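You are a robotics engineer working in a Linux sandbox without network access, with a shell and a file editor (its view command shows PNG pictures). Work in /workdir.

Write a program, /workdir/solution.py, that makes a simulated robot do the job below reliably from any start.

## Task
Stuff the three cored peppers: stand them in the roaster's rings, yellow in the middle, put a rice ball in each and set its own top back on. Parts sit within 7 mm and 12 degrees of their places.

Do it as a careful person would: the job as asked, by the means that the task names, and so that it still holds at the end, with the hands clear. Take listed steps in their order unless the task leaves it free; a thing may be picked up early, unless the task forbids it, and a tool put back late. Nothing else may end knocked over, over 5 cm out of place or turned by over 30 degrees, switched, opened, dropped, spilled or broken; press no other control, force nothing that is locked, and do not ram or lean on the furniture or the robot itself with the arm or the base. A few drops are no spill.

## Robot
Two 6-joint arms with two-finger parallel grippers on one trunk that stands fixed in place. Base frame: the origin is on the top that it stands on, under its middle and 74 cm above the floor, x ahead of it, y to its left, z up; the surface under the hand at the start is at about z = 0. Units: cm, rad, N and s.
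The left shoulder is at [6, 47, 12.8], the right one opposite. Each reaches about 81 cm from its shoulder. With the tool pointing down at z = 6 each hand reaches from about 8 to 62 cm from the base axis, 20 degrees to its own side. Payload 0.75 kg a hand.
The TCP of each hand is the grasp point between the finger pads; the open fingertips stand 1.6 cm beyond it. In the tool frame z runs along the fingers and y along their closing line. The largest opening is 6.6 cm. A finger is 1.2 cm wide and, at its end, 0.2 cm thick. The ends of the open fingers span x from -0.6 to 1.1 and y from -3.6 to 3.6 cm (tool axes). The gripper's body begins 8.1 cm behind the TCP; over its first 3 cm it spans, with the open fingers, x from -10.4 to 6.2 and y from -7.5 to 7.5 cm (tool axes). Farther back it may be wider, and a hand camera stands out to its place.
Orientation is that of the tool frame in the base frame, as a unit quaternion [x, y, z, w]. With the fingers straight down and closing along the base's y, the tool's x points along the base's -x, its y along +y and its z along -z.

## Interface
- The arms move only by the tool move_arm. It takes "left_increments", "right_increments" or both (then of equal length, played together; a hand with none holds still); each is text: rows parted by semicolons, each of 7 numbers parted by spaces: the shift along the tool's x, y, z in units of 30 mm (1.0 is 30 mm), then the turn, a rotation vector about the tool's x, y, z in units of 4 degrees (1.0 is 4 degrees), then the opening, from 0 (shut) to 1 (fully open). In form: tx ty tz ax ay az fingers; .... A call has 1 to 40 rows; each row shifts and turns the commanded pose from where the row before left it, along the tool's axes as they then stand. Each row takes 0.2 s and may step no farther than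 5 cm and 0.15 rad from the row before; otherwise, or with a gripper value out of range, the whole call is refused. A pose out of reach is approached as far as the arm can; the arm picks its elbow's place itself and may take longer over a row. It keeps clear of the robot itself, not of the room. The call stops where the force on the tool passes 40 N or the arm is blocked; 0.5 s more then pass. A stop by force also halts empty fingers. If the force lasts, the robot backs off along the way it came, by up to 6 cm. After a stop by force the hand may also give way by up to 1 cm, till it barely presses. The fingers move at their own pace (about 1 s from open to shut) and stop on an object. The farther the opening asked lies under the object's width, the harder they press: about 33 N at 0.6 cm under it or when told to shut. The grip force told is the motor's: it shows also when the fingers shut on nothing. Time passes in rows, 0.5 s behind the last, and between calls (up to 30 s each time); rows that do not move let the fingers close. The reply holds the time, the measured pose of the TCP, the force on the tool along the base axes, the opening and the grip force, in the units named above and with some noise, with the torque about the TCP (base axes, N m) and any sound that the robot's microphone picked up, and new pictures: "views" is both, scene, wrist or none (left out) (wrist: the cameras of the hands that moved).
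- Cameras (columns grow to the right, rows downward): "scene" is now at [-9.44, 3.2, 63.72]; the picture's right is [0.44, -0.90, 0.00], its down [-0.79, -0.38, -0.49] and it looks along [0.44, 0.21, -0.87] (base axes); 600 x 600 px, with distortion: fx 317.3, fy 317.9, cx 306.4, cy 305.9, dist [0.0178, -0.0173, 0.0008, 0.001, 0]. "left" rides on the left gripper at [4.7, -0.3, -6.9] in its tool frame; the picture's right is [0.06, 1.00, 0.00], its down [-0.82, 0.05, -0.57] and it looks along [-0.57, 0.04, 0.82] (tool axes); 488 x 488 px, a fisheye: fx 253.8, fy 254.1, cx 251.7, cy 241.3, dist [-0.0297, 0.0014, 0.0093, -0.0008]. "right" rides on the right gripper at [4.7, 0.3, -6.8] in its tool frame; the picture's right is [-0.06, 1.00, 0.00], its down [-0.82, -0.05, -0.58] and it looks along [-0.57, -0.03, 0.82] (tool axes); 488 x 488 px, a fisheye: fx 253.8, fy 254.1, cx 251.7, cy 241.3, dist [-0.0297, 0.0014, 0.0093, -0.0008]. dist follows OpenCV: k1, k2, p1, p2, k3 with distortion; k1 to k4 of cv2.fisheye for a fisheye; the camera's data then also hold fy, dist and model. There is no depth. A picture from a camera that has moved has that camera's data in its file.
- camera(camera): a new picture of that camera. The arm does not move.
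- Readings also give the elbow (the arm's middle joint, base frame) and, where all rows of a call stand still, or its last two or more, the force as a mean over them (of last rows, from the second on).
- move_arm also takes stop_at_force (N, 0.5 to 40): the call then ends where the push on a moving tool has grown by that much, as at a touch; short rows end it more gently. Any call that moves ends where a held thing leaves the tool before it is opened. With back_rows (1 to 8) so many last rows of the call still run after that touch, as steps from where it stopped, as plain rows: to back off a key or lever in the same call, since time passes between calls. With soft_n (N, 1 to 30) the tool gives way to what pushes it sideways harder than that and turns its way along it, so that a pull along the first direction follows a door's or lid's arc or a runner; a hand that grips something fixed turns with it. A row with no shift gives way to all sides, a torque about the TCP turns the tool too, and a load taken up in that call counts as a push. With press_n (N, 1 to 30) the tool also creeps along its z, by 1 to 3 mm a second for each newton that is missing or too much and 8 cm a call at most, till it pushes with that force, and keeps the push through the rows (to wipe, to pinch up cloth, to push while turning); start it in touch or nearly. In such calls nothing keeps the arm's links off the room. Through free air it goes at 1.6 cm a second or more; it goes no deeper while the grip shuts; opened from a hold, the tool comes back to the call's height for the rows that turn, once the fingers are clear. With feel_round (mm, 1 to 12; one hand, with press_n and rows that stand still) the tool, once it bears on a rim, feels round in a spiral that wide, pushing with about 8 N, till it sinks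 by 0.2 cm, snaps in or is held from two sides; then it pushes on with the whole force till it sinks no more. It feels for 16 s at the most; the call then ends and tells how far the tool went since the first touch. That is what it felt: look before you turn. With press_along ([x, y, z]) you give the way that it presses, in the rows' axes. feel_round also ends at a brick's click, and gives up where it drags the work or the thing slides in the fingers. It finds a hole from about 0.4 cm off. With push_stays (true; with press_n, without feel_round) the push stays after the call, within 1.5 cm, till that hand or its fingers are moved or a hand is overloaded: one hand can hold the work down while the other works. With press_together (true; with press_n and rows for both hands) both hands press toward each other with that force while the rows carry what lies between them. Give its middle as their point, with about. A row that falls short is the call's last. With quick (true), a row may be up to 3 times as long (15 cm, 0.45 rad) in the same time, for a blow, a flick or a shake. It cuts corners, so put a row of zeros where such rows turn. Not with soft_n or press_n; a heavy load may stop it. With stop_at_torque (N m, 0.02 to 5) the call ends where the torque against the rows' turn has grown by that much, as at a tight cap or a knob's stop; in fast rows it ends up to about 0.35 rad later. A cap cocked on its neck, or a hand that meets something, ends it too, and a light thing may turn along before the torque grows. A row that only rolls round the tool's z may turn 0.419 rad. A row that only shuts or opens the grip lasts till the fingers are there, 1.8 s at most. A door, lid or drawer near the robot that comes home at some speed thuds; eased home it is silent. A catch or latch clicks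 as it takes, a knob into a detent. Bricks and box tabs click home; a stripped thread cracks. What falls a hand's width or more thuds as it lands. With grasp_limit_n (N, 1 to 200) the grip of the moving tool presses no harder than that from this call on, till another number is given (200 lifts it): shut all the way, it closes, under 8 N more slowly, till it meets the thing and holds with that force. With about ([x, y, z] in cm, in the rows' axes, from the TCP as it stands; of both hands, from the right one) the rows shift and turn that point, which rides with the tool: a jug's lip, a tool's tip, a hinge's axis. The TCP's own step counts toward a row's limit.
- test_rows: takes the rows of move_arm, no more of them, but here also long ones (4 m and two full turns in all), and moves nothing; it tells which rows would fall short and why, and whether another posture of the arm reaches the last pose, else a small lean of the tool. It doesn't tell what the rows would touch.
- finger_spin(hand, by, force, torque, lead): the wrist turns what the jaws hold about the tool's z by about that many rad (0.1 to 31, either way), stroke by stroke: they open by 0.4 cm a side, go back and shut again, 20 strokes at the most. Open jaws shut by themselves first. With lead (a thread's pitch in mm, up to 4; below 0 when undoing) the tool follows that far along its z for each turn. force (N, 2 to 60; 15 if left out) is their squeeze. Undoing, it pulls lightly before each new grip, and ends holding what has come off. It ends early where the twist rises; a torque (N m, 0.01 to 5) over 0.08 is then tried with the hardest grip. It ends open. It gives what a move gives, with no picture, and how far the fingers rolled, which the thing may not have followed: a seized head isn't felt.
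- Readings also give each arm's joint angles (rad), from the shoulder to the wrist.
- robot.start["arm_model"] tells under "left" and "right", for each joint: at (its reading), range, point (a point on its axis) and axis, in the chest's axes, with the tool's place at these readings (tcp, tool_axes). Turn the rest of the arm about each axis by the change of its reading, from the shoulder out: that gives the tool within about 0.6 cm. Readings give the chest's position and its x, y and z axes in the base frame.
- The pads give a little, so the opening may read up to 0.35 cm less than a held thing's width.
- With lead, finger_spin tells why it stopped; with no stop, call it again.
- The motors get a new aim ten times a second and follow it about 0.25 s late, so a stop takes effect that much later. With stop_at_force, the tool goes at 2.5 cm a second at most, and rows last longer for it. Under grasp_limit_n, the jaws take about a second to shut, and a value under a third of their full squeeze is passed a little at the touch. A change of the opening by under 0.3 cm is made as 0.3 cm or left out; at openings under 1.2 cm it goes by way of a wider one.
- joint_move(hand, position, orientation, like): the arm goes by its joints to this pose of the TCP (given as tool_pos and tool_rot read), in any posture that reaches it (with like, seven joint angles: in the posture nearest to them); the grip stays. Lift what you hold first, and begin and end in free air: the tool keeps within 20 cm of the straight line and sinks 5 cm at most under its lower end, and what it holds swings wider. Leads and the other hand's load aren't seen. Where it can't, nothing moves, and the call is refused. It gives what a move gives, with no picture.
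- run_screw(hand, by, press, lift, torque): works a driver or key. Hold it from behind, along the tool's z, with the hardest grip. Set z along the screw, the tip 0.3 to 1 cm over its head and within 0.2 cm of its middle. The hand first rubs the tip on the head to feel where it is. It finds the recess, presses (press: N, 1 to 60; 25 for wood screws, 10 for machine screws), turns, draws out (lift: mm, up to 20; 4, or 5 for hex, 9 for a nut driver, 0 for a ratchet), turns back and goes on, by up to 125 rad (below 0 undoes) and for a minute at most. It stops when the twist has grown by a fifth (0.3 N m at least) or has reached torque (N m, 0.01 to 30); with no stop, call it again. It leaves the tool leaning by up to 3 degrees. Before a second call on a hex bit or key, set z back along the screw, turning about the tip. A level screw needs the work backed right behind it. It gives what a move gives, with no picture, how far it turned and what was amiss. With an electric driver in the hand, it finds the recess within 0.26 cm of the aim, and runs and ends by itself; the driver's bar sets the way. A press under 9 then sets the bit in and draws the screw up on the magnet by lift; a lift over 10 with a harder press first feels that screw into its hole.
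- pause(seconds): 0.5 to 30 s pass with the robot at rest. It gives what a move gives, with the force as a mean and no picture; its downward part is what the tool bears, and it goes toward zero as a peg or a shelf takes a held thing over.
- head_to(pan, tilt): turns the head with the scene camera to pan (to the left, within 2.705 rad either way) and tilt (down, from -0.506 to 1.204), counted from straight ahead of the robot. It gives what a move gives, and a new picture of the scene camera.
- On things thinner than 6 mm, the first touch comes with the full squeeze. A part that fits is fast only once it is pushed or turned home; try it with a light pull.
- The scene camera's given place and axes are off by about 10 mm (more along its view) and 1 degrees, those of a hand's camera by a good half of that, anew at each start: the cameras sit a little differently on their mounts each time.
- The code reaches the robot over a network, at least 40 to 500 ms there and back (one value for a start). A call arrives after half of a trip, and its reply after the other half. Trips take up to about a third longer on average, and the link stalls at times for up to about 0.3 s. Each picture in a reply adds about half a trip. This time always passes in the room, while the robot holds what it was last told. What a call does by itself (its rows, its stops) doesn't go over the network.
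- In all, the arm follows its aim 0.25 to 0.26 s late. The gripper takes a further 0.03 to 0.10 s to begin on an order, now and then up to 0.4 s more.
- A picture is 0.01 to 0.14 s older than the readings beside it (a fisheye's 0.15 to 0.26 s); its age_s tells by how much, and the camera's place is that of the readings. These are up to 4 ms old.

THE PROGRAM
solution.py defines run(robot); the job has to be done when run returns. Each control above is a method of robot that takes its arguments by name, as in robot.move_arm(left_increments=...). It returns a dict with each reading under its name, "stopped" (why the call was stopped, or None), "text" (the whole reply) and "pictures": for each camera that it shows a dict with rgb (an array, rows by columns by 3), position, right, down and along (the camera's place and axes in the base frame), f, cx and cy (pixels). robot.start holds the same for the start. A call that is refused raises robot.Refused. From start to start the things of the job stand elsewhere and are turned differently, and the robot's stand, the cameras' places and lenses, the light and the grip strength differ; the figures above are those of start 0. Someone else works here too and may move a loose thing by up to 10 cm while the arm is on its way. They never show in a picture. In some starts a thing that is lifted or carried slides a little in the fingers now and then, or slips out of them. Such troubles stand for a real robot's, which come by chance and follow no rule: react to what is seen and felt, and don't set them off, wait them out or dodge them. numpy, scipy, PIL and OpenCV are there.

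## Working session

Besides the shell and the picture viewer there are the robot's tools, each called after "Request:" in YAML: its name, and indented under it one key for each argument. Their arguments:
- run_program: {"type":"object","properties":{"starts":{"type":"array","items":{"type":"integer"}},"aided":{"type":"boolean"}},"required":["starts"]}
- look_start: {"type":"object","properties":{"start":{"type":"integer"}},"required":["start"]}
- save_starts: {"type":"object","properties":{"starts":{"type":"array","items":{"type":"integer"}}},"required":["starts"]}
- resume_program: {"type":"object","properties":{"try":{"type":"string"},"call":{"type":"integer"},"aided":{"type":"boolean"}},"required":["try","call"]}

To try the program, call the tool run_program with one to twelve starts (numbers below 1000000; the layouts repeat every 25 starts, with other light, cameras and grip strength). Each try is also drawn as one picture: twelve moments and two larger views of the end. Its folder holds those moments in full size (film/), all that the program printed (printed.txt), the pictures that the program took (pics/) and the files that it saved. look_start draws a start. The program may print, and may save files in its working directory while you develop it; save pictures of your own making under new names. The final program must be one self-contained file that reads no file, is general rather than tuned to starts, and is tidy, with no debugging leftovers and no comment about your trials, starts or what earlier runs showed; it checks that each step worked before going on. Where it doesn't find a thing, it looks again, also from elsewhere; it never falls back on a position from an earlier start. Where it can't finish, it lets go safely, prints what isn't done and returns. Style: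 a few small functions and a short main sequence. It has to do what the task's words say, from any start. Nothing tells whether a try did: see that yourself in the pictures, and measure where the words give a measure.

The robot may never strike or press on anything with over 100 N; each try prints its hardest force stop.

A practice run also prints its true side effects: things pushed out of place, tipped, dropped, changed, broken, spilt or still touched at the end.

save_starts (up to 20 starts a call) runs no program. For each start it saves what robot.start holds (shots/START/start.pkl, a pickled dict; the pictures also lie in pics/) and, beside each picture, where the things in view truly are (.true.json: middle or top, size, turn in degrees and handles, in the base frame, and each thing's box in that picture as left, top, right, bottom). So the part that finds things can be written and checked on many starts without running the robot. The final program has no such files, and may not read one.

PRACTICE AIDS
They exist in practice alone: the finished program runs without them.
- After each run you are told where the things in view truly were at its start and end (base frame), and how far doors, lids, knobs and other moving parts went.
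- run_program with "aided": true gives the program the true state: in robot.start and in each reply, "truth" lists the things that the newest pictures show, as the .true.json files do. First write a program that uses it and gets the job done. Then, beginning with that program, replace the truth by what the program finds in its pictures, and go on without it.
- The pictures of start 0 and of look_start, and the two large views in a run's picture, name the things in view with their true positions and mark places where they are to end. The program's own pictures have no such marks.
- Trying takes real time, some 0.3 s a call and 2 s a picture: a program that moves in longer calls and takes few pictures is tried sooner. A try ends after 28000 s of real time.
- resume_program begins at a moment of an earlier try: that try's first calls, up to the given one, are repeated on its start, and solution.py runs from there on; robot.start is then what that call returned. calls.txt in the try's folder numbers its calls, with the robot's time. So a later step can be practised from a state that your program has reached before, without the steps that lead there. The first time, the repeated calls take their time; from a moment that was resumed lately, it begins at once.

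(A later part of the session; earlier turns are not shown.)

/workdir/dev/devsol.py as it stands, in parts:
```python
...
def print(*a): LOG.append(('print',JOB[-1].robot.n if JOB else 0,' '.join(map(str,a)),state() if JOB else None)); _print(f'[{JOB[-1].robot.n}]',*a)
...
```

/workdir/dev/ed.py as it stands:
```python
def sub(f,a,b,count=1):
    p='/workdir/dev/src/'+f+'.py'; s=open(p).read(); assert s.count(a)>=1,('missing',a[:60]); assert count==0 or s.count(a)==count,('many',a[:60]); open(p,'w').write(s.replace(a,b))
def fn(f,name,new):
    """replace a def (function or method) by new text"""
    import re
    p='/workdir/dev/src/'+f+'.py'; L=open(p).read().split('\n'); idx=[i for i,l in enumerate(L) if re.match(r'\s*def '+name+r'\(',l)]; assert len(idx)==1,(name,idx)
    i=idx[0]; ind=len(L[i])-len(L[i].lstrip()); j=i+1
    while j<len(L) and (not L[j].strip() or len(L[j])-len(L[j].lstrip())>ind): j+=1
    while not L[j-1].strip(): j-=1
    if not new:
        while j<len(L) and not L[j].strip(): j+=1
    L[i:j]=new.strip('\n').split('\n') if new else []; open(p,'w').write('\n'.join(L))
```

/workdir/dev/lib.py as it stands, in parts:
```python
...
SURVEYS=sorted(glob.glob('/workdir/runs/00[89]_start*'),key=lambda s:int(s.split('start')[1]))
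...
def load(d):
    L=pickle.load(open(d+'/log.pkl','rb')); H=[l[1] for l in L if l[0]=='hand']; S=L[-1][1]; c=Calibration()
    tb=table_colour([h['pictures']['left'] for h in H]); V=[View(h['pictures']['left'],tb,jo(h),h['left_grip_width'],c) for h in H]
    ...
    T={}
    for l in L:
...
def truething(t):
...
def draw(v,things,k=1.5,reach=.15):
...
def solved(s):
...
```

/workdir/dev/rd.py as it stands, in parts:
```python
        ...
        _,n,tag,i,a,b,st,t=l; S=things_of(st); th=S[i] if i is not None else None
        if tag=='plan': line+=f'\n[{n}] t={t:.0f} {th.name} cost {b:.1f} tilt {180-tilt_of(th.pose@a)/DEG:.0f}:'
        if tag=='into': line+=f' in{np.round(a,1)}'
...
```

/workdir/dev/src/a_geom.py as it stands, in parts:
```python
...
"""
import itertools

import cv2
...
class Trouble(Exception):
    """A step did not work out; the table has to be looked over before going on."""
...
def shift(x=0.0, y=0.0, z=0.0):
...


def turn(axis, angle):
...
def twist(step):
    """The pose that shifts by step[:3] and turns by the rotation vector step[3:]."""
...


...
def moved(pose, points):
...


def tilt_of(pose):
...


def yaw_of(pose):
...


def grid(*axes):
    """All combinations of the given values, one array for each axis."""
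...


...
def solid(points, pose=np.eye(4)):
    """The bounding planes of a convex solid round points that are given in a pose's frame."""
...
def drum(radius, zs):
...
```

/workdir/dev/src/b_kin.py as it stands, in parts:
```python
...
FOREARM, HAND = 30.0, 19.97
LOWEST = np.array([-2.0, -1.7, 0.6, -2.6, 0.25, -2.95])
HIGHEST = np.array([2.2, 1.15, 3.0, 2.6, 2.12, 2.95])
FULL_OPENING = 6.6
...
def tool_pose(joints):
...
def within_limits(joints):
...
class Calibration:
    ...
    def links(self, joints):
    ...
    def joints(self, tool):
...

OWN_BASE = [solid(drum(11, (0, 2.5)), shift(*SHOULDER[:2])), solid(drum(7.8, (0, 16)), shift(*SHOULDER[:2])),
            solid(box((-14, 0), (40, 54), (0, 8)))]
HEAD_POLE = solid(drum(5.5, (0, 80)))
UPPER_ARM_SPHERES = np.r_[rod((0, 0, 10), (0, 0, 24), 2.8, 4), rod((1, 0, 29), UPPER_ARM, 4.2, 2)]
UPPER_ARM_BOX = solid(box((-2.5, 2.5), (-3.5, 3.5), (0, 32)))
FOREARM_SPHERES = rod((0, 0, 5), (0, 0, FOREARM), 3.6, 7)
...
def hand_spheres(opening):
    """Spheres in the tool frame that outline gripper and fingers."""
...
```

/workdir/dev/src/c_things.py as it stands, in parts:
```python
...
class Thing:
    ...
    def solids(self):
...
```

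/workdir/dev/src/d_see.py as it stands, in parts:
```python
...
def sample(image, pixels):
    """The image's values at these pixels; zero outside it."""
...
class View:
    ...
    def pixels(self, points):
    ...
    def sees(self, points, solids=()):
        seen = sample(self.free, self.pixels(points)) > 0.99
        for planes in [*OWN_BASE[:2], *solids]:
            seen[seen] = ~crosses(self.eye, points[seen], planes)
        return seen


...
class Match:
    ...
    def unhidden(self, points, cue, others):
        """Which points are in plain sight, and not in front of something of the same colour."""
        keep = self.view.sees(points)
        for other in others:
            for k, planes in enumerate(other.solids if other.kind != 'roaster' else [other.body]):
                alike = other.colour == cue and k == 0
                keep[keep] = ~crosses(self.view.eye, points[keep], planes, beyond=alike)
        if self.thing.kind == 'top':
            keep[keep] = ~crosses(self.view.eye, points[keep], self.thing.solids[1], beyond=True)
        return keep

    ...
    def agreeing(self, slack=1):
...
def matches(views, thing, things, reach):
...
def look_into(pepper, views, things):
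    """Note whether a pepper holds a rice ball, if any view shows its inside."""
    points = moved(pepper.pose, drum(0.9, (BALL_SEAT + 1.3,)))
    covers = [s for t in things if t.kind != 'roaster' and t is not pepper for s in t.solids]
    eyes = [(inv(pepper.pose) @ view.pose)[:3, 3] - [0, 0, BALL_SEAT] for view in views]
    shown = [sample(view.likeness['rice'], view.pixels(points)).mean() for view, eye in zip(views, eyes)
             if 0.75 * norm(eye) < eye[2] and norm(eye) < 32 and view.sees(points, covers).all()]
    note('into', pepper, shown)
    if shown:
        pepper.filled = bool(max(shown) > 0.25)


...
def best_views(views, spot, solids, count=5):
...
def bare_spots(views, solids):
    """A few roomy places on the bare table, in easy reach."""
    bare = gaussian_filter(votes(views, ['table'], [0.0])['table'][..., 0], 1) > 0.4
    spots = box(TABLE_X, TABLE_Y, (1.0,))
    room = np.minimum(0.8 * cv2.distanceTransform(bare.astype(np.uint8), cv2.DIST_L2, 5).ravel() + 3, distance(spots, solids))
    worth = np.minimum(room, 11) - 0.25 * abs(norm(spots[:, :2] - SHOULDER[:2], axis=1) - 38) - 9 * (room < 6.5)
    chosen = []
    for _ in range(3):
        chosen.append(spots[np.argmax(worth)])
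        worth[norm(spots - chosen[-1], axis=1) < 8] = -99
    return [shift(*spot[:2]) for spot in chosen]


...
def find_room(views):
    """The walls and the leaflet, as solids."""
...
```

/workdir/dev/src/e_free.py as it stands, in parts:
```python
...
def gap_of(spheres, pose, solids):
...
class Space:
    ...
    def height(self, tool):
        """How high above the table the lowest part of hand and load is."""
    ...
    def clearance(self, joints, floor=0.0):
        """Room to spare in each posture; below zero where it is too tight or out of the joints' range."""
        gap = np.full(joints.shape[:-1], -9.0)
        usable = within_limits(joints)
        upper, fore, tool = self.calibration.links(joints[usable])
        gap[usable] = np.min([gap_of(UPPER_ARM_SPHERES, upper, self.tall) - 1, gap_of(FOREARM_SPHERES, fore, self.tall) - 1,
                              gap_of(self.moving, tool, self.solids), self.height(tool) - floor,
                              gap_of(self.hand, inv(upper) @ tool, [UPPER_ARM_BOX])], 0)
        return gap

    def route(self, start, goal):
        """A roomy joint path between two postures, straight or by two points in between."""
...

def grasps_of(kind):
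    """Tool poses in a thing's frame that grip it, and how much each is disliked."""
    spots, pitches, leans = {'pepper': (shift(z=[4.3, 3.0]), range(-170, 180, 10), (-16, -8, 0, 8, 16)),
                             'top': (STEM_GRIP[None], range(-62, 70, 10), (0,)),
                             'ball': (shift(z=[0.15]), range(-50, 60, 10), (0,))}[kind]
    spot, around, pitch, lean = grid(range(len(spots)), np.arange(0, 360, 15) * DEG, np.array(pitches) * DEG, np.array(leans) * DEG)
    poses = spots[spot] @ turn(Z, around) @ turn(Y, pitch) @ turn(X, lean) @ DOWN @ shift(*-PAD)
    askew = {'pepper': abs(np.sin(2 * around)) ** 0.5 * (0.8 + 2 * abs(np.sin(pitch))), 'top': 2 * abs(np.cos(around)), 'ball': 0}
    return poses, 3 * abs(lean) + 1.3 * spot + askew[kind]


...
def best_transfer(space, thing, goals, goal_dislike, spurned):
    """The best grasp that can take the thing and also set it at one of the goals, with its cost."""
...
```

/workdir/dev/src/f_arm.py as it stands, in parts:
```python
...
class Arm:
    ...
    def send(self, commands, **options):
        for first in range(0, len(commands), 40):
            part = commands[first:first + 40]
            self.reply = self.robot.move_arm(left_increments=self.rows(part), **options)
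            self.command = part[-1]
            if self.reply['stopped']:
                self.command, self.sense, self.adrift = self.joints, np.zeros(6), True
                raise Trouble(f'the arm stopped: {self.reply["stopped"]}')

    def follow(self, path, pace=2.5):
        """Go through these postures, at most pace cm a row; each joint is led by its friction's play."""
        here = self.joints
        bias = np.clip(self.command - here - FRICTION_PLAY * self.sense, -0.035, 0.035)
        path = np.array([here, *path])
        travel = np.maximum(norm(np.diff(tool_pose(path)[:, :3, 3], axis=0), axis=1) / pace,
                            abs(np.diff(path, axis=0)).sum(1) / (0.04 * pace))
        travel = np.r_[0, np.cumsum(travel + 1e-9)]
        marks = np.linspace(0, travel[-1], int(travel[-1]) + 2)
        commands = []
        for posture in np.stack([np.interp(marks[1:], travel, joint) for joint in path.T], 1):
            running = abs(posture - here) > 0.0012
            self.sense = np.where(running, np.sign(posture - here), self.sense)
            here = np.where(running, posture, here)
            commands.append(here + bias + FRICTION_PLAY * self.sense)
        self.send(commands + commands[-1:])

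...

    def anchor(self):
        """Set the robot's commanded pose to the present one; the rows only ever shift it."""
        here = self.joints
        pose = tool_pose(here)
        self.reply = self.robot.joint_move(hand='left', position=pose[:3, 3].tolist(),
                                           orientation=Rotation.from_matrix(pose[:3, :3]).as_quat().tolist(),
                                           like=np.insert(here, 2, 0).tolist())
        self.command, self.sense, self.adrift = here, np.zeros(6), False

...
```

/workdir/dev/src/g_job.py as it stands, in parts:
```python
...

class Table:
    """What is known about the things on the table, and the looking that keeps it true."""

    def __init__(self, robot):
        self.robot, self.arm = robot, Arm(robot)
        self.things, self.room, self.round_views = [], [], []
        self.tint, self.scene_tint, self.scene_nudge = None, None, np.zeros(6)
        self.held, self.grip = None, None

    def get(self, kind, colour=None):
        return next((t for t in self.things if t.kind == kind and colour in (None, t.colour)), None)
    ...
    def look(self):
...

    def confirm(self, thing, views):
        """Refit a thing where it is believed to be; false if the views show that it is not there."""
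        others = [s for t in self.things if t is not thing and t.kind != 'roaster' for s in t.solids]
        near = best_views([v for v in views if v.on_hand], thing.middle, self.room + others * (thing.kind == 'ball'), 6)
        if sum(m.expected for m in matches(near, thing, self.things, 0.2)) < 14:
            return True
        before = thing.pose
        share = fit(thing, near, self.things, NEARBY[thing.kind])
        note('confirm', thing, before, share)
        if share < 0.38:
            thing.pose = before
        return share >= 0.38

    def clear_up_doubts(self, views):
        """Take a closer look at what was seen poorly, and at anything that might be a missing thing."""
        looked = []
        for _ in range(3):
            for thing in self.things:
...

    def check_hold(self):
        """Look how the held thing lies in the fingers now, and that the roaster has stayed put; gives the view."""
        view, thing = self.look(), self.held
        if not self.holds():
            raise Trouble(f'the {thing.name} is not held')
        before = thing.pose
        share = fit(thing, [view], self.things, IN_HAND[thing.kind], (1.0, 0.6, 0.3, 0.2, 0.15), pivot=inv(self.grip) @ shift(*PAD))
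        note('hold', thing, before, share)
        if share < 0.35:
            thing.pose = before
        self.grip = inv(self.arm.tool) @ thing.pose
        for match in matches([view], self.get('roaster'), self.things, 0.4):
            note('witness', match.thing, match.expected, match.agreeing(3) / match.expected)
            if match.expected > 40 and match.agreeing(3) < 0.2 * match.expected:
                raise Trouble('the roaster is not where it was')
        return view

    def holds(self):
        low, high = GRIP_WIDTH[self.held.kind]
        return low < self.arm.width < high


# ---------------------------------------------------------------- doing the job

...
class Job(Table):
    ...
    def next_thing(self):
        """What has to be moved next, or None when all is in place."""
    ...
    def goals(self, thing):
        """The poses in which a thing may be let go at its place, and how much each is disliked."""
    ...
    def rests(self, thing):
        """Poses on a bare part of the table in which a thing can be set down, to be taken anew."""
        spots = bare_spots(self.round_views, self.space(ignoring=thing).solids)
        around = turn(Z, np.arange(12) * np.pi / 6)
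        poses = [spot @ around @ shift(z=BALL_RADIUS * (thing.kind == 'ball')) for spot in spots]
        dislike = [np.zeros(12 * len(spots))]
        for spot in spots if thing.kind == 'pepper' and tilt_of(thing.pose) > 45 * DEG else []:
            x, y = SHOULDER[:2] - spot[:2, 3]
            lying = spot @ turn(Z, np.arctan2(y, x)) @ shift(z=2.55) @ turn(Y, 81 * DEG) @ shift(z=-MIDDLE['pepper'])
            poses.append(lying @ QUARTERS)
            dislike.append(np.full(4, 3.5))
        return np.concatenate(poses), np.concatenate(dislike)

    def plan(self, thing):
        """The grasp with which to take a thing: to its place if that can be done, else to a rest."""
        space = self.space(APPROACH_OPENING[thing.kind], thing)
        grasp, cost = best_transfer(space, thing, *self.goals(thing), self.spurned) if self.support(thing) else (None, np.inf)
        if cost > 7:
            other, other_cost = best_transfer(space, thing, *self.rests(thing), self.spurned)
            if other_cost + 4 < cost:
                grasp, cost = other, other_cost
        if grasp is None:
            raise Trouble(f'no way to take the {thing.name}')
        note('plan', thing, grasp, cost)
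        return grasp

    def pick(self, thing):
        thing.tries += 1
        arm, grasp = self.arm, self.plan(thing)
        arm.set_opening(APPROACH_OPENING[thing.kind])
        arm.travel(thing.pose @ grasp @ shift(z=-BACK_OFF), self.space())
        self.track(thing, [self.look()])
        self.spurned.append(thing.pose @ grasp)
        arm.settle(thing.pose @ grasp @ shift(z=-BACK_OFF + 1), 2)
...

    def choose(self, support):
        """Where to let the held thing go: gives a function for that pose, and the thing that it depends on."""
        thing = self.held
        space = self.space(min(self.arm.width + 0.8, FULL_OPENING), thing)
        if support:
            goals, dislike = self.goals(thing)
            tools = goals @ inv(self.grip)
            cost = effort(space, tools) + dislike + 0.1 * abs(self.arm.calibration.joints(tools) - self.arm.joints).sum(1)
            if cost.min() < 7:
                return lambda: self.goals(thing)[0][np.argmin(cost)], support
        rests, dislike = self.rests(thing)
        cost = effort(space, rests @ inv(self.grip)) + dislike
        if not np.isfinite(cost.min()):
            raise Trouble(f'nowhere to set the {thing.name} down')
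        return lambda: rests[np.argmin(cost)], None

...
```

```bash
cd /workdir/dev; python - <<'E'
from ed import *
sub('b_kin','''OWN_BASE = [solid(drum(11, (0, 2.5)), shift(*SHOULDER[:2])), solid(drum(7.8, (0, 16)), shift(*SHOULDER[:2])),
            solid(box((-14, 0), (40, 54), (0, 8)))]
''','''OWN_BASE = [solid(drum(11, (0, 2.5)), shift(*SHOULDER[:2])), solid(drum(7.8, (0, 16)), shift(*SHOULDER[:2]))]
# The robot itself refuses to bring the hand, as it reads it, into these.
KEEP_OUT = [solid(drum(11.9, (0, 3.6)), shift(*SHOULDER[:2])), solid(drum(10.8, (0, 9)), shift(*SHOULDER[:2])),
            solid(box((-14, 6), (36.4, 57.6), (0, 8.5)))]
''')
sub('b_kin','box((-2.5, 2.5), (-3.5, 3.5), (0, 32))','box((-4, 4), (-4.8, 4.8), (0, 32))')
sub('d_see','[*OWN_BASE[:2], *solids]','[*OWN_BASE, *solids]')
sub('e_free',"""                              gap_of(self.hand, inv(upper) @ tool, [UPPER_ARM_BOX])], 0)""","""                              gap_of(self.hand, inv(upper) @ tool, [UPPER_ARM_BOX]),
                              gap_of(self.hand, tool_pose(joints[usable]), KEEP_OUT)], 0)""")
sub('d_see',"""    shown = [sample(view.likeness['rice'], view.pixels(points)).mean() for view, eye in zip(views, eyes)
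""","""    shown = [sample(view.likeness['rice'] * (1 - view.likeness[pepper.colour]), view.pixels(points)).mean()
             for view, eye in zip(views, eyes)
""")
sub('d_see',"max(shown) > 0.25","max(shown) > 0.3")
sub('d_see',"alike = other.colour == cue and k == 0","alike = k == 0 and cue in (other.colour, 'wire')")
sub('f_arm',"""            if self.reply['stopped']:
                self.command, self.sense, self.adrift = self.joints, np.zeros(6), True
                raise Trouble(f'the arm stopped: {self.reply["stopped"]}')
""","""            hitch = self.reply['stopped'] or next((key for key in self.reply if 'out of reach' in key), None)
            if hitch:
                self.command, self.sense, self.adrift = self.joints, np.zeros(6), True
                raise Trouble(f'the arm stopped: {hitch}')
""")
sub('f_arm','''    def anchor(self):''','''    def reaches(self, tools, space):
        """Whether the robot would let the tool go to the first of these poses and on through the others."""
        postures = self.calibration.joints(np.array(tools))
        rows = self.rows([*space.route(self.joints, postures[0])[2::2], *postures[1:]])
        return not any('fall short' in key for key in self.robot.test_rows(left_increments=rows))

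    def anchor(self):''')
sub('f_arm',"""        bias = np.clip(self.command - here - FRICTION_PLAY * self.sense, -0.035, 0.035)
""","""        bias = self.command - here - FRICTION_PLAY * self.sense
        if abs(bias).max() > 0.06:
            self.command, self.sense, self.adrift = here, np.zeros(6), True
            raise Trouble('the arm does not follow')
        bias = np.clip(bias, -0.035, 0.035)
""")
fn('g_job','plan','''
    def plan(self, thing):
        """The grasp with which to take a thing: to its place if that can be done, else to a rest."""
        space, support = self.space(APPROACH_OPENING[thing.kind], thing), self.support(thing)
        for _ in range(8):
            grasp, cost = best_transfer(space, thing, *self.goals(thing), self.spurned) if support else (None, np.inf)
            if cost > 7:
                other, other_cost = best_transfer(space, thing, *self.rests(thing), self.spurned)
                if other_cost + 4 < cost:
                    grasp, cost = other, other_cost
            if grasp is None:
                break
            tool = thing.pose @ grasp
            if self.arm.reaches([tool @ shift(z=-BACK_OFF), tool, shift(z=LIFT) @ tool], self.space()):
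                note('plan', thing, grasp, cost)
                return grasp
            note('refused', thing, grasp, cost)
            self.spurned += [tool] * 2
        raise Trouble(f'no way to take the {thing.name}')
''')
fn('g_job','confirm','''
    def confirm(self, thing, views):
        """Refit a thing where it is believed to be; false if the views show that it is not there."""
        others = [s for t in self.things if t is not thing and t.kind != 'roaster' for s in t.solids]
        near = [view for view in views if view.on_hand and norm(view.eye - thing.middle) < 40]
        near = best_views(near, thing.middle, self.room + others * (thing.kind == 'ball'), 6)
        if sum(m.expected for m in matches(near, thing, self.things, 0.2)) < (80 if thing.kind == 'roaster' else 24):
            return True
        before = thing.pose
        for looseness in (0.08, 1):
            share = fit(thing, near, self.things, looseness * np.array(NEARBY[thing.kind]))
            note('confirm', thing, before, share)
            if share > 0.42:
                return True
            thing.pose = before
        return False
''')
sub('g_job',"        if sum(m.expected for m in matches(near, thing, self.things, 0.2)) < (80","        if sum(m.expected for m in matches(near, thing, self.things, 0.2)) < (80")
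sub('g_job',"near = [view for view in views if view.on_hand and","near = [view for view in views if view.on_hand and")
E
cat > t7.py <<'E'
import lib
from lib import *
class Rb:
    start={'left_joint angles':[.4,-.27,0,1.8,0,1.6,.4],'left_grip_width':6.6}
    def test_rows(**a): return {}
def note(tag,t,g,c):
    T=t.pose@g; print(f' {t.colour[0]}{t.kind[0]}:{c:.1f}/{180-tilt_of(T)/DEG:.0f}',end='')
lib.note=note
def simulate(j,kinds=('pepper','top')):
    c=j.arm.calibration
    for k in range(14):
        t=j.next_thing()
        if t is None: break
        j.arm.reply=Rb.start
        try: g=j.plan(t)
        except Trouble as e: print(' FAIL',e,t.middle,end=''); t.pose=j.goals(t)[0][0]; continue
        j.held=t; j.grip=inv(g); q=c.joints(shift(z=LIFT)@t.pose@g); j.arm.reply={'left_joint angles':np.insert(q,2,0),'left_grip_width':{'pepper':5.1,'top':1.2,'ball':3.1}[t.kind]}
        goal,sup=j.choose(j.support(t)); G=goal(); print(f'>{180-tilt_of(G@g)/DEG:.0f}'+('' if sup else f'(rest {G[:2,3]} {tilt_of(G)/DEG:.0f})'),end='')
        try: j.space().route(q,c.joints(shift(z=LIFT)@G@g))
        except Trouble: print('NOROUTE',end='')
        t.pose=G; j.held=None
        if t.kind=='ball' and sup: sup.filled=True; j.things.remove(t)
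def job_of(s):
    V,T,c,S=solved(s); j=Job(Rb); j.arm.calibration=c; j.things=S; j.room=find_room(V); j.round_views=V
    if s==16: j.get('pepper','green').pose=shift(8,62,0)
    return j
if __name__=='__main__':
  for s in map(int,sys.argv[1:] or [d.split('start')[1] for d in SURVEYS]):
    j=job_of(s); print(s,end=''); t0=time.time(); simulate(j); print(f' {time.time()-t0:.0f}s')
E
timeout 550 python t7.py | sed 's/ rb:[^ ]*//g'; python - <<'E'
import sys; sys.path.insert(0,'/workdir/dev')
from lib import *
V,T,c,S=solved(19); v=V[-1]; im=draw(v,[],1.2)
for z in np.arange(0,50,5.):
    for q in v.pixels(drum(3,(z,))): cv2.circle(im,tuple((q*1.2).astype(int)),1,(0,255,255),-1)
p=[t for t in S if t.name=='green pepper'][0]; print(p.pose,find_room(V)[0][:,3][[10,15]],[ (t.name,t.middle) for t in S if norm(t.middle-p.middle)<20])
cv2.imwrite('/workdir/dev/t.png',im[60:660,60:660])
E
```

```text
1 FAIL no way to take the yellow pepper [12.85 32.88  2.82] rp:2.6/10>10 gp:2.0/20>20 yt:0.2/2>0 rt:0.2/4>4 gt:1.4/13>21 2s
3 yp:0.6/1>0 rp:0.6/1>0 gp:2.2/19>19(rest [42.4 38. ] 0) gp:0.6/0>0 yt:2.3/5>20 rt:0.7/13>24 gt:0.4/19>0 3s
5 yp:0.6/0>0 rp:0.7/1>0 gp:0.7/0>0 yt:1.1/26>26 rt:0.2/3>0 gt:1.5/14>14 1s
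6 rp:9.2/11>71 yp:0.6/1>0 gp:0.6/1>0 yt:0.2/4>4 rt:0.2/0>0 gt:1.6/19>26 2s
12 yp:1.1/10>10 rp:1.6/20>20 gp:1.0/0>0 yt:0.2/0>0 rt:0.6/10>6 gt:0.1/5>4 3s
14 rp:6.7/29>29(rest [17.52  0.72] 81) rp:3.9/31>50 yp:0.7/0>0 gp:0.6/0>0 yt:0.2/0>0 rt:1.9/12>26 gt:0.2/1>0 2s
16 yp:0.6/0>0 rp:0.6/0>0 FAIL no way to take the green pepper [ 8. 62.  3.] yt:0.7/11>10 rt:4.5/32>43 gt:0.1/2>0 3s
17 yp:0.6/0>0 rp:2.2/20>20 gp:1.6/20>20 yt:0.7/10>10 rt:0.5/4>16 gt:0.4/11>10 2s
19 FAIL no way to take the green pepper [57.91 55.57  2.59] yp:2.0/20>20 rp:0.7/1>0 yt:0.2/6>6 rt:1.4/8>21 gt:0.2/4>4 2s
20 yp:0.6/0>0 rp:0.6/0>0 gp:3.5/27>50 yt:3.1/15>25 rt:0.4/3>0 gt:0.2/0>0 2s
24 yp:1.5/20>20 rp:0.8/10>10 gp:0.6/0>0 yt:0.4/9>10 rt:0.6/5>6 gt:0.2/4>4 2s
[[ 0.18 -0.02  0.98 54.96]
 [-0.62  0.77  0.13 55.19]
 [-0.76 -0.63  0.12  2.22]
 [ 0.    0.    0.    1.  ]] [-65.8  99. ] [('red pepper', array([46.79, 43.87,  3.97])), ('green pepper', array([57.91, 55.57,  2.59])), ('yellow top', array([41.86, 51.79,  1.57]))]
```

View /workdir/dev/t.png

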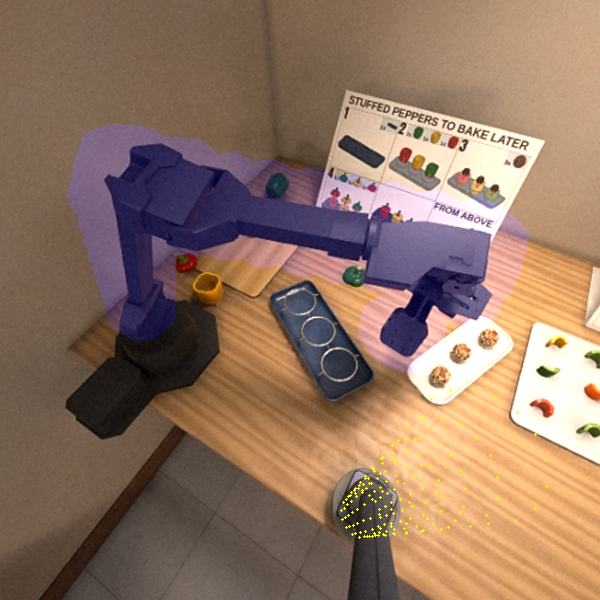

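```bash
cd /workdir/dev; python - <<'E'
from ed import *
sub('b_kin',"HEAD_POLE = solid(drum(5.5, (0, 80)))","HEAD_POLE = solid(drum(5, (0, 80)), turn(Y, -11 * DEG))")
sub('b_kin',"0.25, -2.95])","0.25, -3.06])"); sub('b_kin',"2.12, 2.95])","2.15, 3.06])")
E
cat > u8.py <<'E'
from t7 import *
import json
print(np.array(pickle.load(open('/workdir/shots/0/start.pkl','rb'))['arm_model']['left']['range']).T)
for s,col in((16,'green'),(1,'yellow'),(3,'green')):
    j=job_of(s); t=j.get('pepper',col); print(s,'walls',-j.room[0][10,3],t.middle,t.pose[:3,2])
    if s==16: t.pose=truething([x for x in solved(16)[1] if x['name']=='cored green pepper'][0]).pose; print(t.pose[:3,3],yaw_of(t.pose)/DEG)
    h,a,p,l,d=grid((3.3,4.0,4.6),np.arange(0,360,7.5)*DEG,np.arange(-130,131,10)*DEG,np.arange(-24,25,8)*DEG,(0,.5))
    T=t.pose@shift(z=h)@turn(Z,a)@turn(Y,p)@turn(X,l)@DOWN@shift(*-PAD)@shift(z=-d); c=j.arm.calibration; sp=j.space(6.6,t); q=c.joints(T)
    ok=within_limits(q)&(sp.height(T)>.1); T,q,h,a,p,l,d=[x[ok] for x in(T,q,h,a,p,l,d)]
    H=hand_spheres(6.6); u,f,_=c.links(q); Hk=H.copy(); Hk[7:9,3]-=.7; Hk[13:16,3]-=.7
    G=np.stack([gap_of(H,T,j.room),gap_of(H,T,OWN_BASE),gap_of(Hk,tool_pose(q),KEEP_OUT),gap_of(Hk,inv(u)@T,[UPPER_ARM_BOX]),gap_of(H,T,sp.solids[4:-2]),np.minimum(gap_of(FOREARM_SPHERES,f,j.room),gap_of(UPPER_ARM_SPHERES,u,j.room)),sp.height(T)+.2],1)
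    for k in np.argsort(-G.min(1))[:5]: print(f' h{h[k]} d{d[k]} a{a[k]/DEG:.0f} p{p[k]/DEG:.0f} l{l[k]/DEG:.0f}',G[k].round(1),q[k].round(1))
E
python u8.py
```

```text
[[-3.05 -1.82  0.    0.03 -3.05 -1.83 -3.05]
 [ 3.05  1.22  0.    3.11  3.05  2.2   3.05]]
16 walls 69.2 [ 8. 62.  3.] [0. 0. 1.]
[ 7.9 62.2  0. ] -156.0
 h4.6 d0.5 a90 p10 l-24 [1.  1.7 1.2 5.3 4.8 3.2 2.9] [-0.9 -0.3  2.6 -0.4  1.2 -1.8]
 h4.6 d0.5 a98 p10 l-24 [0.8 2.4 0.9 5.6 5.5 2.  2.9] [-1.  -0.3  2.6 -0.4  1.2 -1.8]
 h4.6 d0.0 a90 p10 l-24 [1.1 1.5 0.8 5.2 4.8 3.2 2.5] [-0.9 -0.3  2.6 -0.4  1.2 -1.8]
 h4.6 d0.0 a98 p10 l-24 [0.8 2.3 0.7 5.6 5.6 2.  2.5] [-1.  -0.3  2.6 -0.4  1.2 -1.8]
 h4.0 d0.5 a90 p10 l-24 [1.  1.7 0.7 5.3 4.8 3.2 2.3] [-0.9 -0.3  2.6 -0.4  1.2 -1.8]
1 walls 59.8 [12.85 32.88  2.82] [-0.97 -0.19  0.16]
 h3.3 d0.5 a112 p70 l-8 [23.8  1.8  0.9  7.7  2.4  7.4  1. ] [ 1.4 -0.1  2.4 -0.3  1.2  1.6]
 h4.6 d0.5 a90 p60 l-24 [24.1  2.2  1.   7.7  3.7  9.1  0.9] [ 1.6 -0.   2.4 -0.3  1.3  1.6]
 h4.6 d0.5 a270 p-60 l24 [24.1  2.2  1.   7.7  3.7  9.1  0.9] [ 1.6 -0.   2.4 -0.3  1.3 -1.6]
 h3.3 d0.5 a292 p-70 l8 [23.8  1.8  0.9  7.6  2.4  7.4  1. ] [ 1.4 -0.1  2.5 -0.3  1.2 -1.5]
 h3.3 d0.5 a300 p-60 l0 [23.8  1.7  0.9  7.5  2.5  8.3  0.9] [ 1.6 -0.   2.5 -0.4  1.2 -1.3]
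3 walls 65.0 [15.37 58.3   2.98] [ 0.01 -0.    1.  ]
 h4.6 d0.5 a7 p10 l24 [1.8 1.4 1.2 5.4 4.8 8.5 2.9] [-0.3 -0.3  2.6 -0.4  1.2  0.5]
 h4.6 d0.0 a7 p10 l24 [1.7 1.4 1.1 5.4 4.6 8.4 2.4] [-0.3 -0.3  2.6 -0.4  1.1  0.5]
 h4.0 d0.5 a7 p10 l24 [1.8 1.4 1.  5.5 4.3 8.5 2.3] [-0.3 -0.3  2.6 -0.4  1.1  0.5]
 h4.6 d0.5 a7 p20 l24 [0.9 2.  1.2 7.4 4.8 6.8 2.9] [-0.4 -0.2  2.5 -0.4  1.3  0.4]
 h4.0 d0.5 a7 p20 l24 [0.9 1.9 1.1 7.3 4.4 6.8 2.3] [-0.4 -0.2  2.5 -0.4  1.2  0.4]
```

```bash
cd /workdir/dev; python - <<'E'
from ed import *
sub('b_kin',"0.25, -3.06])","0.25, -3.0])"); sub('b_kin',"2.15, 3.06])","2.15, 3.0])")
sub('b_kin',"drum(11.9, (0, 3.6))","drum(11.6, (0, 3.3))"); sub('b_kin',"drum(10.8, (0, 9))","drum(10.2, (0, 8.4))"); sub('b_kin',"box((-14, 6), (36.4, 57.6), (0, 8.5))","box((-14, 6), (37, 57), (0, 8))")
sub('a_geom',"import itertools\n","import functools\nimport itertools\n")
fn('e_free','grasps_of','''
@functools.lru_cache(None)
def grasps_of(kind):
    """Tool poses in a thing's frame that grip it, the same once the pads have set it square, and how much each is disliked."""
    spots, pitches, leans, depths = {
        'pepper': (shift(z=[4.3, 3.5, 2.8]), range(-130, 140, 10), range(-24, 32, 8), (0, -0.5)),
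        'top': (STEM_GRIP[None], range(-62, 70, 10), (0,), (0,)),
        'ball': (shift(z=[0.15]), range(-50, 60, 10), (0,), (0,))}[kind]
    spot, around, pitch, lean, depth = grid(range(len(spots)), np.arange(0, 90, 15) * DEG, np.array(pitches) * DEG,
                                            np.array(leans) * DEG, depths)
    fingers = DOWN @ shift(*-PAD) @ shift(z=depth)
    square = turn(Z, around) @ turn(Y, pitch) @ fingers
    leaning = turn(Z, around) @ turn(Y, pitch) @ turn(X, lean) @ fingers
    dislike = 7 * abs(lean) + 0.7 * spot - 2 * depth
    if kind == 'pepper':
        across, between = span_between_fingers(spots[spot] @ leaning)
        leaning = leaning @ shift(y=across)
        dislike += abs(np.sin(2 * around)) ** 0.5 * (0.8 + 2 * abs(np.sin(pitch)))
        dislike[(between < 4.9) | (between > FULL_OPENING - 0.5) | (spot == 0) & (abs(lean) > 0.2)] = np.inf
    leaning, square = ((spots[spot] @ QUARTERS[:, None] @ poses).reshape(-1, 4, 4) for poses in (leaning, square))
    dislike = np.tile(dislike, 4) + (2 * abs(square[:, 1, 1]) if kind == 'top' else 0)
    usable = np.isfinite(dislike)
    return leaning[usable], square[usable], dislike[usable]
''')
sub('e_free','@functools.lru_cache','''def span_between_fingers(tools):
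    """Middle and width, along the closing line, of the part of a pepper that the fingers pass."""
    x, y, z = np.moveaxis(moved(inv(tools).astype(np.float32), SURFACE['pepper'][::5].astype(np.float32)), -1, 0)
    back = 1.6 - z
    passed = (back > 0) & (abs(x - PAD[X]) < 0.8 + 0.35 * back)
    left, right = (np.where(passed, side * y - 0.09 * back, 0).max(1) for side in (1, -1))
    return (left - right) / 2, left + right


@functools.lru_cache''')
fn('e_free','effort','''
def effort(space, tools, floor=0.6):
    """How awkward it is to reach each tool pose, come and go; infinite where it cannot be done."""
    cost = np.full(tools.shape[:-2], np.inf)
    usable = within_limits(space.calibration.joints(tools))
    usable[usable] = space.height(tools[usable]) > floor + 0.2
    tools = tools[usable]
    joints = space.calibration.joints(np.stack([tools, tools @ shift(z=-BACK_OFF), shift(z=LIFT) @ tools]))
    gap = space.clearance(joints, floor).min(0)
    margin = np.minimum(joints - LOWEST, HIGHEST - joints).min((0, 2))
    awkward = (((np.pi - tilt_of(tools)) / 0.7) ** 2 + 4 * np.exp(-gap.clip(0) / 0.45) + np.exp(-margin.clip(0) / 0.15)
               + 0.05 * joints[0, :, 5] ** 2)
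    cost[usable] = np.where((gap > 0) & (abs(joints - joints[0]).max((0, 2)) < 0.7), awkward, np.inf)
    return cost
''')
fn('e_free','best_transfer','''
def transfers(space, thing, goals, goal_dislike, spurned):
    """The grasps that can take a thing and also set it at one of the goals, the best first."""
    grasps, square, dislike = grasps_of(thing.kind)
    tools = thing.pose @ grasps
    cost = dislike + effort(space, tools, np.clip(moved(thing.pose, SURFACE[thing.kind])[:, 2].min(), 0, 1))
    for tool in spurned:
        cost += 2 * np.exp(-norm((tools - tool)[:, :3] * [1, 1, 1, 0.2], axis=(1, 2)) ** 2 / 0.5)
    order, ranked = np.argsort(cost)[:min(np.isfinite(cost).sum(), 1500)], []
    for first in range(0, len(order), 30):
        batch = order[first:first + 30]
        total = cost[batch] + (effort(space, goals @ square[batch, None]) + goal_dislike).min(1)
        ranked = sorted([*ranked, *zip(total, batch)])
        to_beat = cost[order[first + 30]] if first + 30 < len(order) else np.inf
        while ranked and ranked[0][0] < to_beat:
            note('cost', thing, ranked[0][0])
            yield grasps[ranked.pop(0)[1]]
''')
fn('g_job','plan','''
    def options(self, thing, support):
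        """All poses in which a thing may be let go, first those at its place, and how much each is disliked."""
        goals, dislike = self.goals(thing) if support else (np.zeros((0, 4, 4)), 0)
        rests, rest_dislike = self.rests(thing)
        return np.r_[goals, rests], np.r_[np.zeros(len(goals)) + dislike, rest_dislike + 4.5], len(goals)

    def plan(self, thing):
        """The grasp with which to take a thing: to its place if that can be done, else to a rest."""
        goals, dislike, _ = self.options(thing, self.support(thing))
        grasps = transfers(self.space(APPROACH_OPENING[thing.kind], thing), thing, goals, dislike, self.spurned)
        for grasp in itertools.islice(grasps, 60):
            tool = thing.pose @ grasp
            inward = shift(*0.3 * (SHOULDER[:2] - tool[:2, 3]) / norm(SHOULDER[:2] - tool[:2, 3]))
            if self.arm.reaches([tool @ shift(z=-BACK_OFF), tool, inward @ tool, shift(z=LIFT) @ tool], self.space()):
                note('plan', thing, grasp, 0)
                return grasp
        raise Trouble(f'no way to take the {thing.name}')
''')
fn('g_job','choose','''
    def choose(self, support):
        """Where to let the held thing go: gives a function for that pose, and the thing that it depends on."""
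        thing = self.held
        goals, dislike, at_place = self.options(thing, support)
        tools = goals @ inv(self.grip)
        cost = effort(self.space(min(self.arm.width + 0.8, FULL_OPENING), thing), tools) + dislike
        cost += 0.1 * abs(self.arm.calibration.joints(tools) - self.arm.joints).sum(1)
        best = np.argmin(cost)
        if not np.isfinite(cost[best]):
            raise Trouble(f'nowhere to set the {thing.name} down')
        return (lambda: self.goals(thing)[0][best], support) if best < at_place else (lambda: goals[best], None)
''')
sub('g_job',"""            lying = spot @ turn(Z, np.arctan2(y, x)) @ shift(z=2.55) @ turn(Y, 81 * DEG) @ shift(z=-MIDDLE['pepper'])
            poses.append(lying @ QUARTERS)
            dislike.append(np.full(4, 3.5))
""","""            for askew in np.arange(-40, 60, 20) * DEG:
                lying = spot @ turn(Z, np.arctan2(y, x) + askew) @ shift(z=2.55) @ turn(Y, 81 * DEG) @ shift(z=-3)
                poses.append(lying @ QUARTERS)
                dislike.append(np.full(4, 1.5 + 2 * askew ** 2))
""")
sub('f_arm',"""        rows = self.rows([*space.route(self.joints, postures[0])[2::2], *postures[1:]])
""","""        try:
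            rows = self.rows([*space.route(self.joints, postures[0])[2::2], *postures[1:]])
        except Trouble:
            return False
""")
sub('d_see',"- 9 * (room < 6.5)","- 9 * (room < 6.5) - 9 * (spots[:, 0] < 9)")
fn('g_job','check_hold','''
    def check_hold(self):
        """Look how the held thing lies in the fingers now, and that the roaster has stayed put; gives the view."""
        view, thing = self.look(), self.held
        if not self.holds():
            raise Trouble(f'the {thing.name} is not held')
        best_share, best_pose = 0.3, thing.pose
        for grip, looseness in ((self.grip, 1), (squared(self.grip), 1), (self.grip, 2.5))[:3 if thing.kind == 'pepper' else 1]:
            before = thing.pose = self.arm.tool @ grip
            share = fit(thing, [view], self.things, looseness * np.array(IN_HAND[thing.kind]),
                        (looseness, 0.6 * looseness, 0.3, 0.2, 0.15), pivot=inv(grip) @ shift(*PAD))
            note('hold', thing, before, share)
            if share > best_share:
                best_share, best_pose = share, thing.pose
            if share > 0.66:
                break
        thing.pose, self.grip = best_pose, inv(self.arm.tool) @ best_pose
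        for match in matches([view], self.get('roaster'), self.things, 0.4):
            note('witness', match.thing, match.expected, match.agreeing(3) / match.expected)
            if match.expected > 40 and match.agreeing(3) < 0.2 * match.expected:
                raise Trouble('the roaster is not where it was')
        return view
''')
sub('g_job','''

class Table:''','''

def squared(grip):
    """A held pepper's pose in the tool frame, once the pads have turned its sides square to them."""
    axis = grip[:3, 2]
    pose = shift(*PAD) @ twist(np.r_[0, 0, 0, np.cross(axis, axis * [1, 0, 1])]) @ shift(*-PAD) @ grip
    return shift(y=-pose[1, 3]) @ pose


class Table:''')
E
python - <<'E'
s=open('t7.py').read()
s=s.replace("def note(tag,t,g,c):\n    T=t.pose@g; print(f' {t.colour[0]}{t.kind[0]}:{c:.1f}/{180-tilt_of(T)/DEG:.0f}',end='')","""def note(tag,t,g,c=0):
    if tag=='cost': print(f' {t.colour[0]}{t.kind[0]}:{g:.1f}',end='')
    else: print(f'/{180-tilt_of(t.pose@g)/DEG:.0f}'+(f'L{np.arcsin(g[2,1])/DEG:.0f}' if t.kind=='pepper' and abs(g[2,1])>.01 else ''),end='')""").replace("j.grip=inv(g);","j.grip=inv(g) if t.kind!='pepper' else squared(inv(g));").replace("tilt_of(G@g)","tilt_of(G@inv(j.grip))").replace("shift(z=LIFT)@G@g","shift(z=LIFT)@G@inv(j.grip)")
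open('t7.py','w').write(s)
s=open('rd.py').read()
s=s.replace("        if tag=='plan':","        if tag=='cost': costs.append(a)\n        if tag=='plan':").replace("cost {b:.1f} tilt {180-tilt_of(th.pose@a)/DEG:.0f}:'","cost {costs[-1]:.1f}#{len(costs)} tilt {180-tilt_of(th.pose@a)/DEG:.0f}:'; costs=[]").replace("line=''\n","line=''; costs=[0][:0]\n")
open('rd.py','w').write(s)
E
timeout 570 python t7.py 1 3 6 14 16 19 20 24 | sed 's/ rb:[^ ]*//g'
```

```text
1 yp:7.7/47>40 rp:3.1/19>20 gp:2.9/30>30 yt:0.2/2>0 rt:0.3/4>4 gt:1.5/13>21 5s
3 yp:1.1/1>0 rp:1.0/1>0 gp:8.8/19L16>10 yt:2.1/5>20 rt:0.7/13>24 gt:0.4/19>0 7s
6 rp:7.9/14>70 yp:1.1/1>0 gp:1.1/1>0 yt:0.3/4>4 rt:0.2/0>0 gt:1.8/29>36 7s
14 rp:9.7/29>29(rest [35.75 34.57] 81) rp:4.3/41>40 yp:1.2/0>0 gp:1.1/0>0 yt:0.3/0>0 rt:2.6/12>26 gt:0.3/1>0 7s
16 yp:1.0/0>0 rp:1.1/0>0 gp:11.6/19L-16>10 yt:0.4/11>10 rt:3.8/18>31 gt:0.2/2>0 8s
19 gp:13.4/31L-4>30(rest [44.38 32.98] 81) gp:5.7/32L-5>50 yp:2.3/20>20 rp:1.1/1>0 yt:0.2/6>6 rt:1.5/8>21 gt:0.2/4>4 7s
20 yp:1.1/0>0 rp:1.1/0>0 gp:4.6/27>50 yt:2.8/11>24 rt:0.4/3>0 gt:0.3/0>0 6s
24 yp:2.2/20>20 rp:1.4/10>10 gp:1.1/0>0 yt:0.4/1>0 rt:0.6/5>6 gt:0.2/4>4 6s
```

```bash
cd /workdir; cp dev/devsol.py solution.py
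```

```text
(no output)
```

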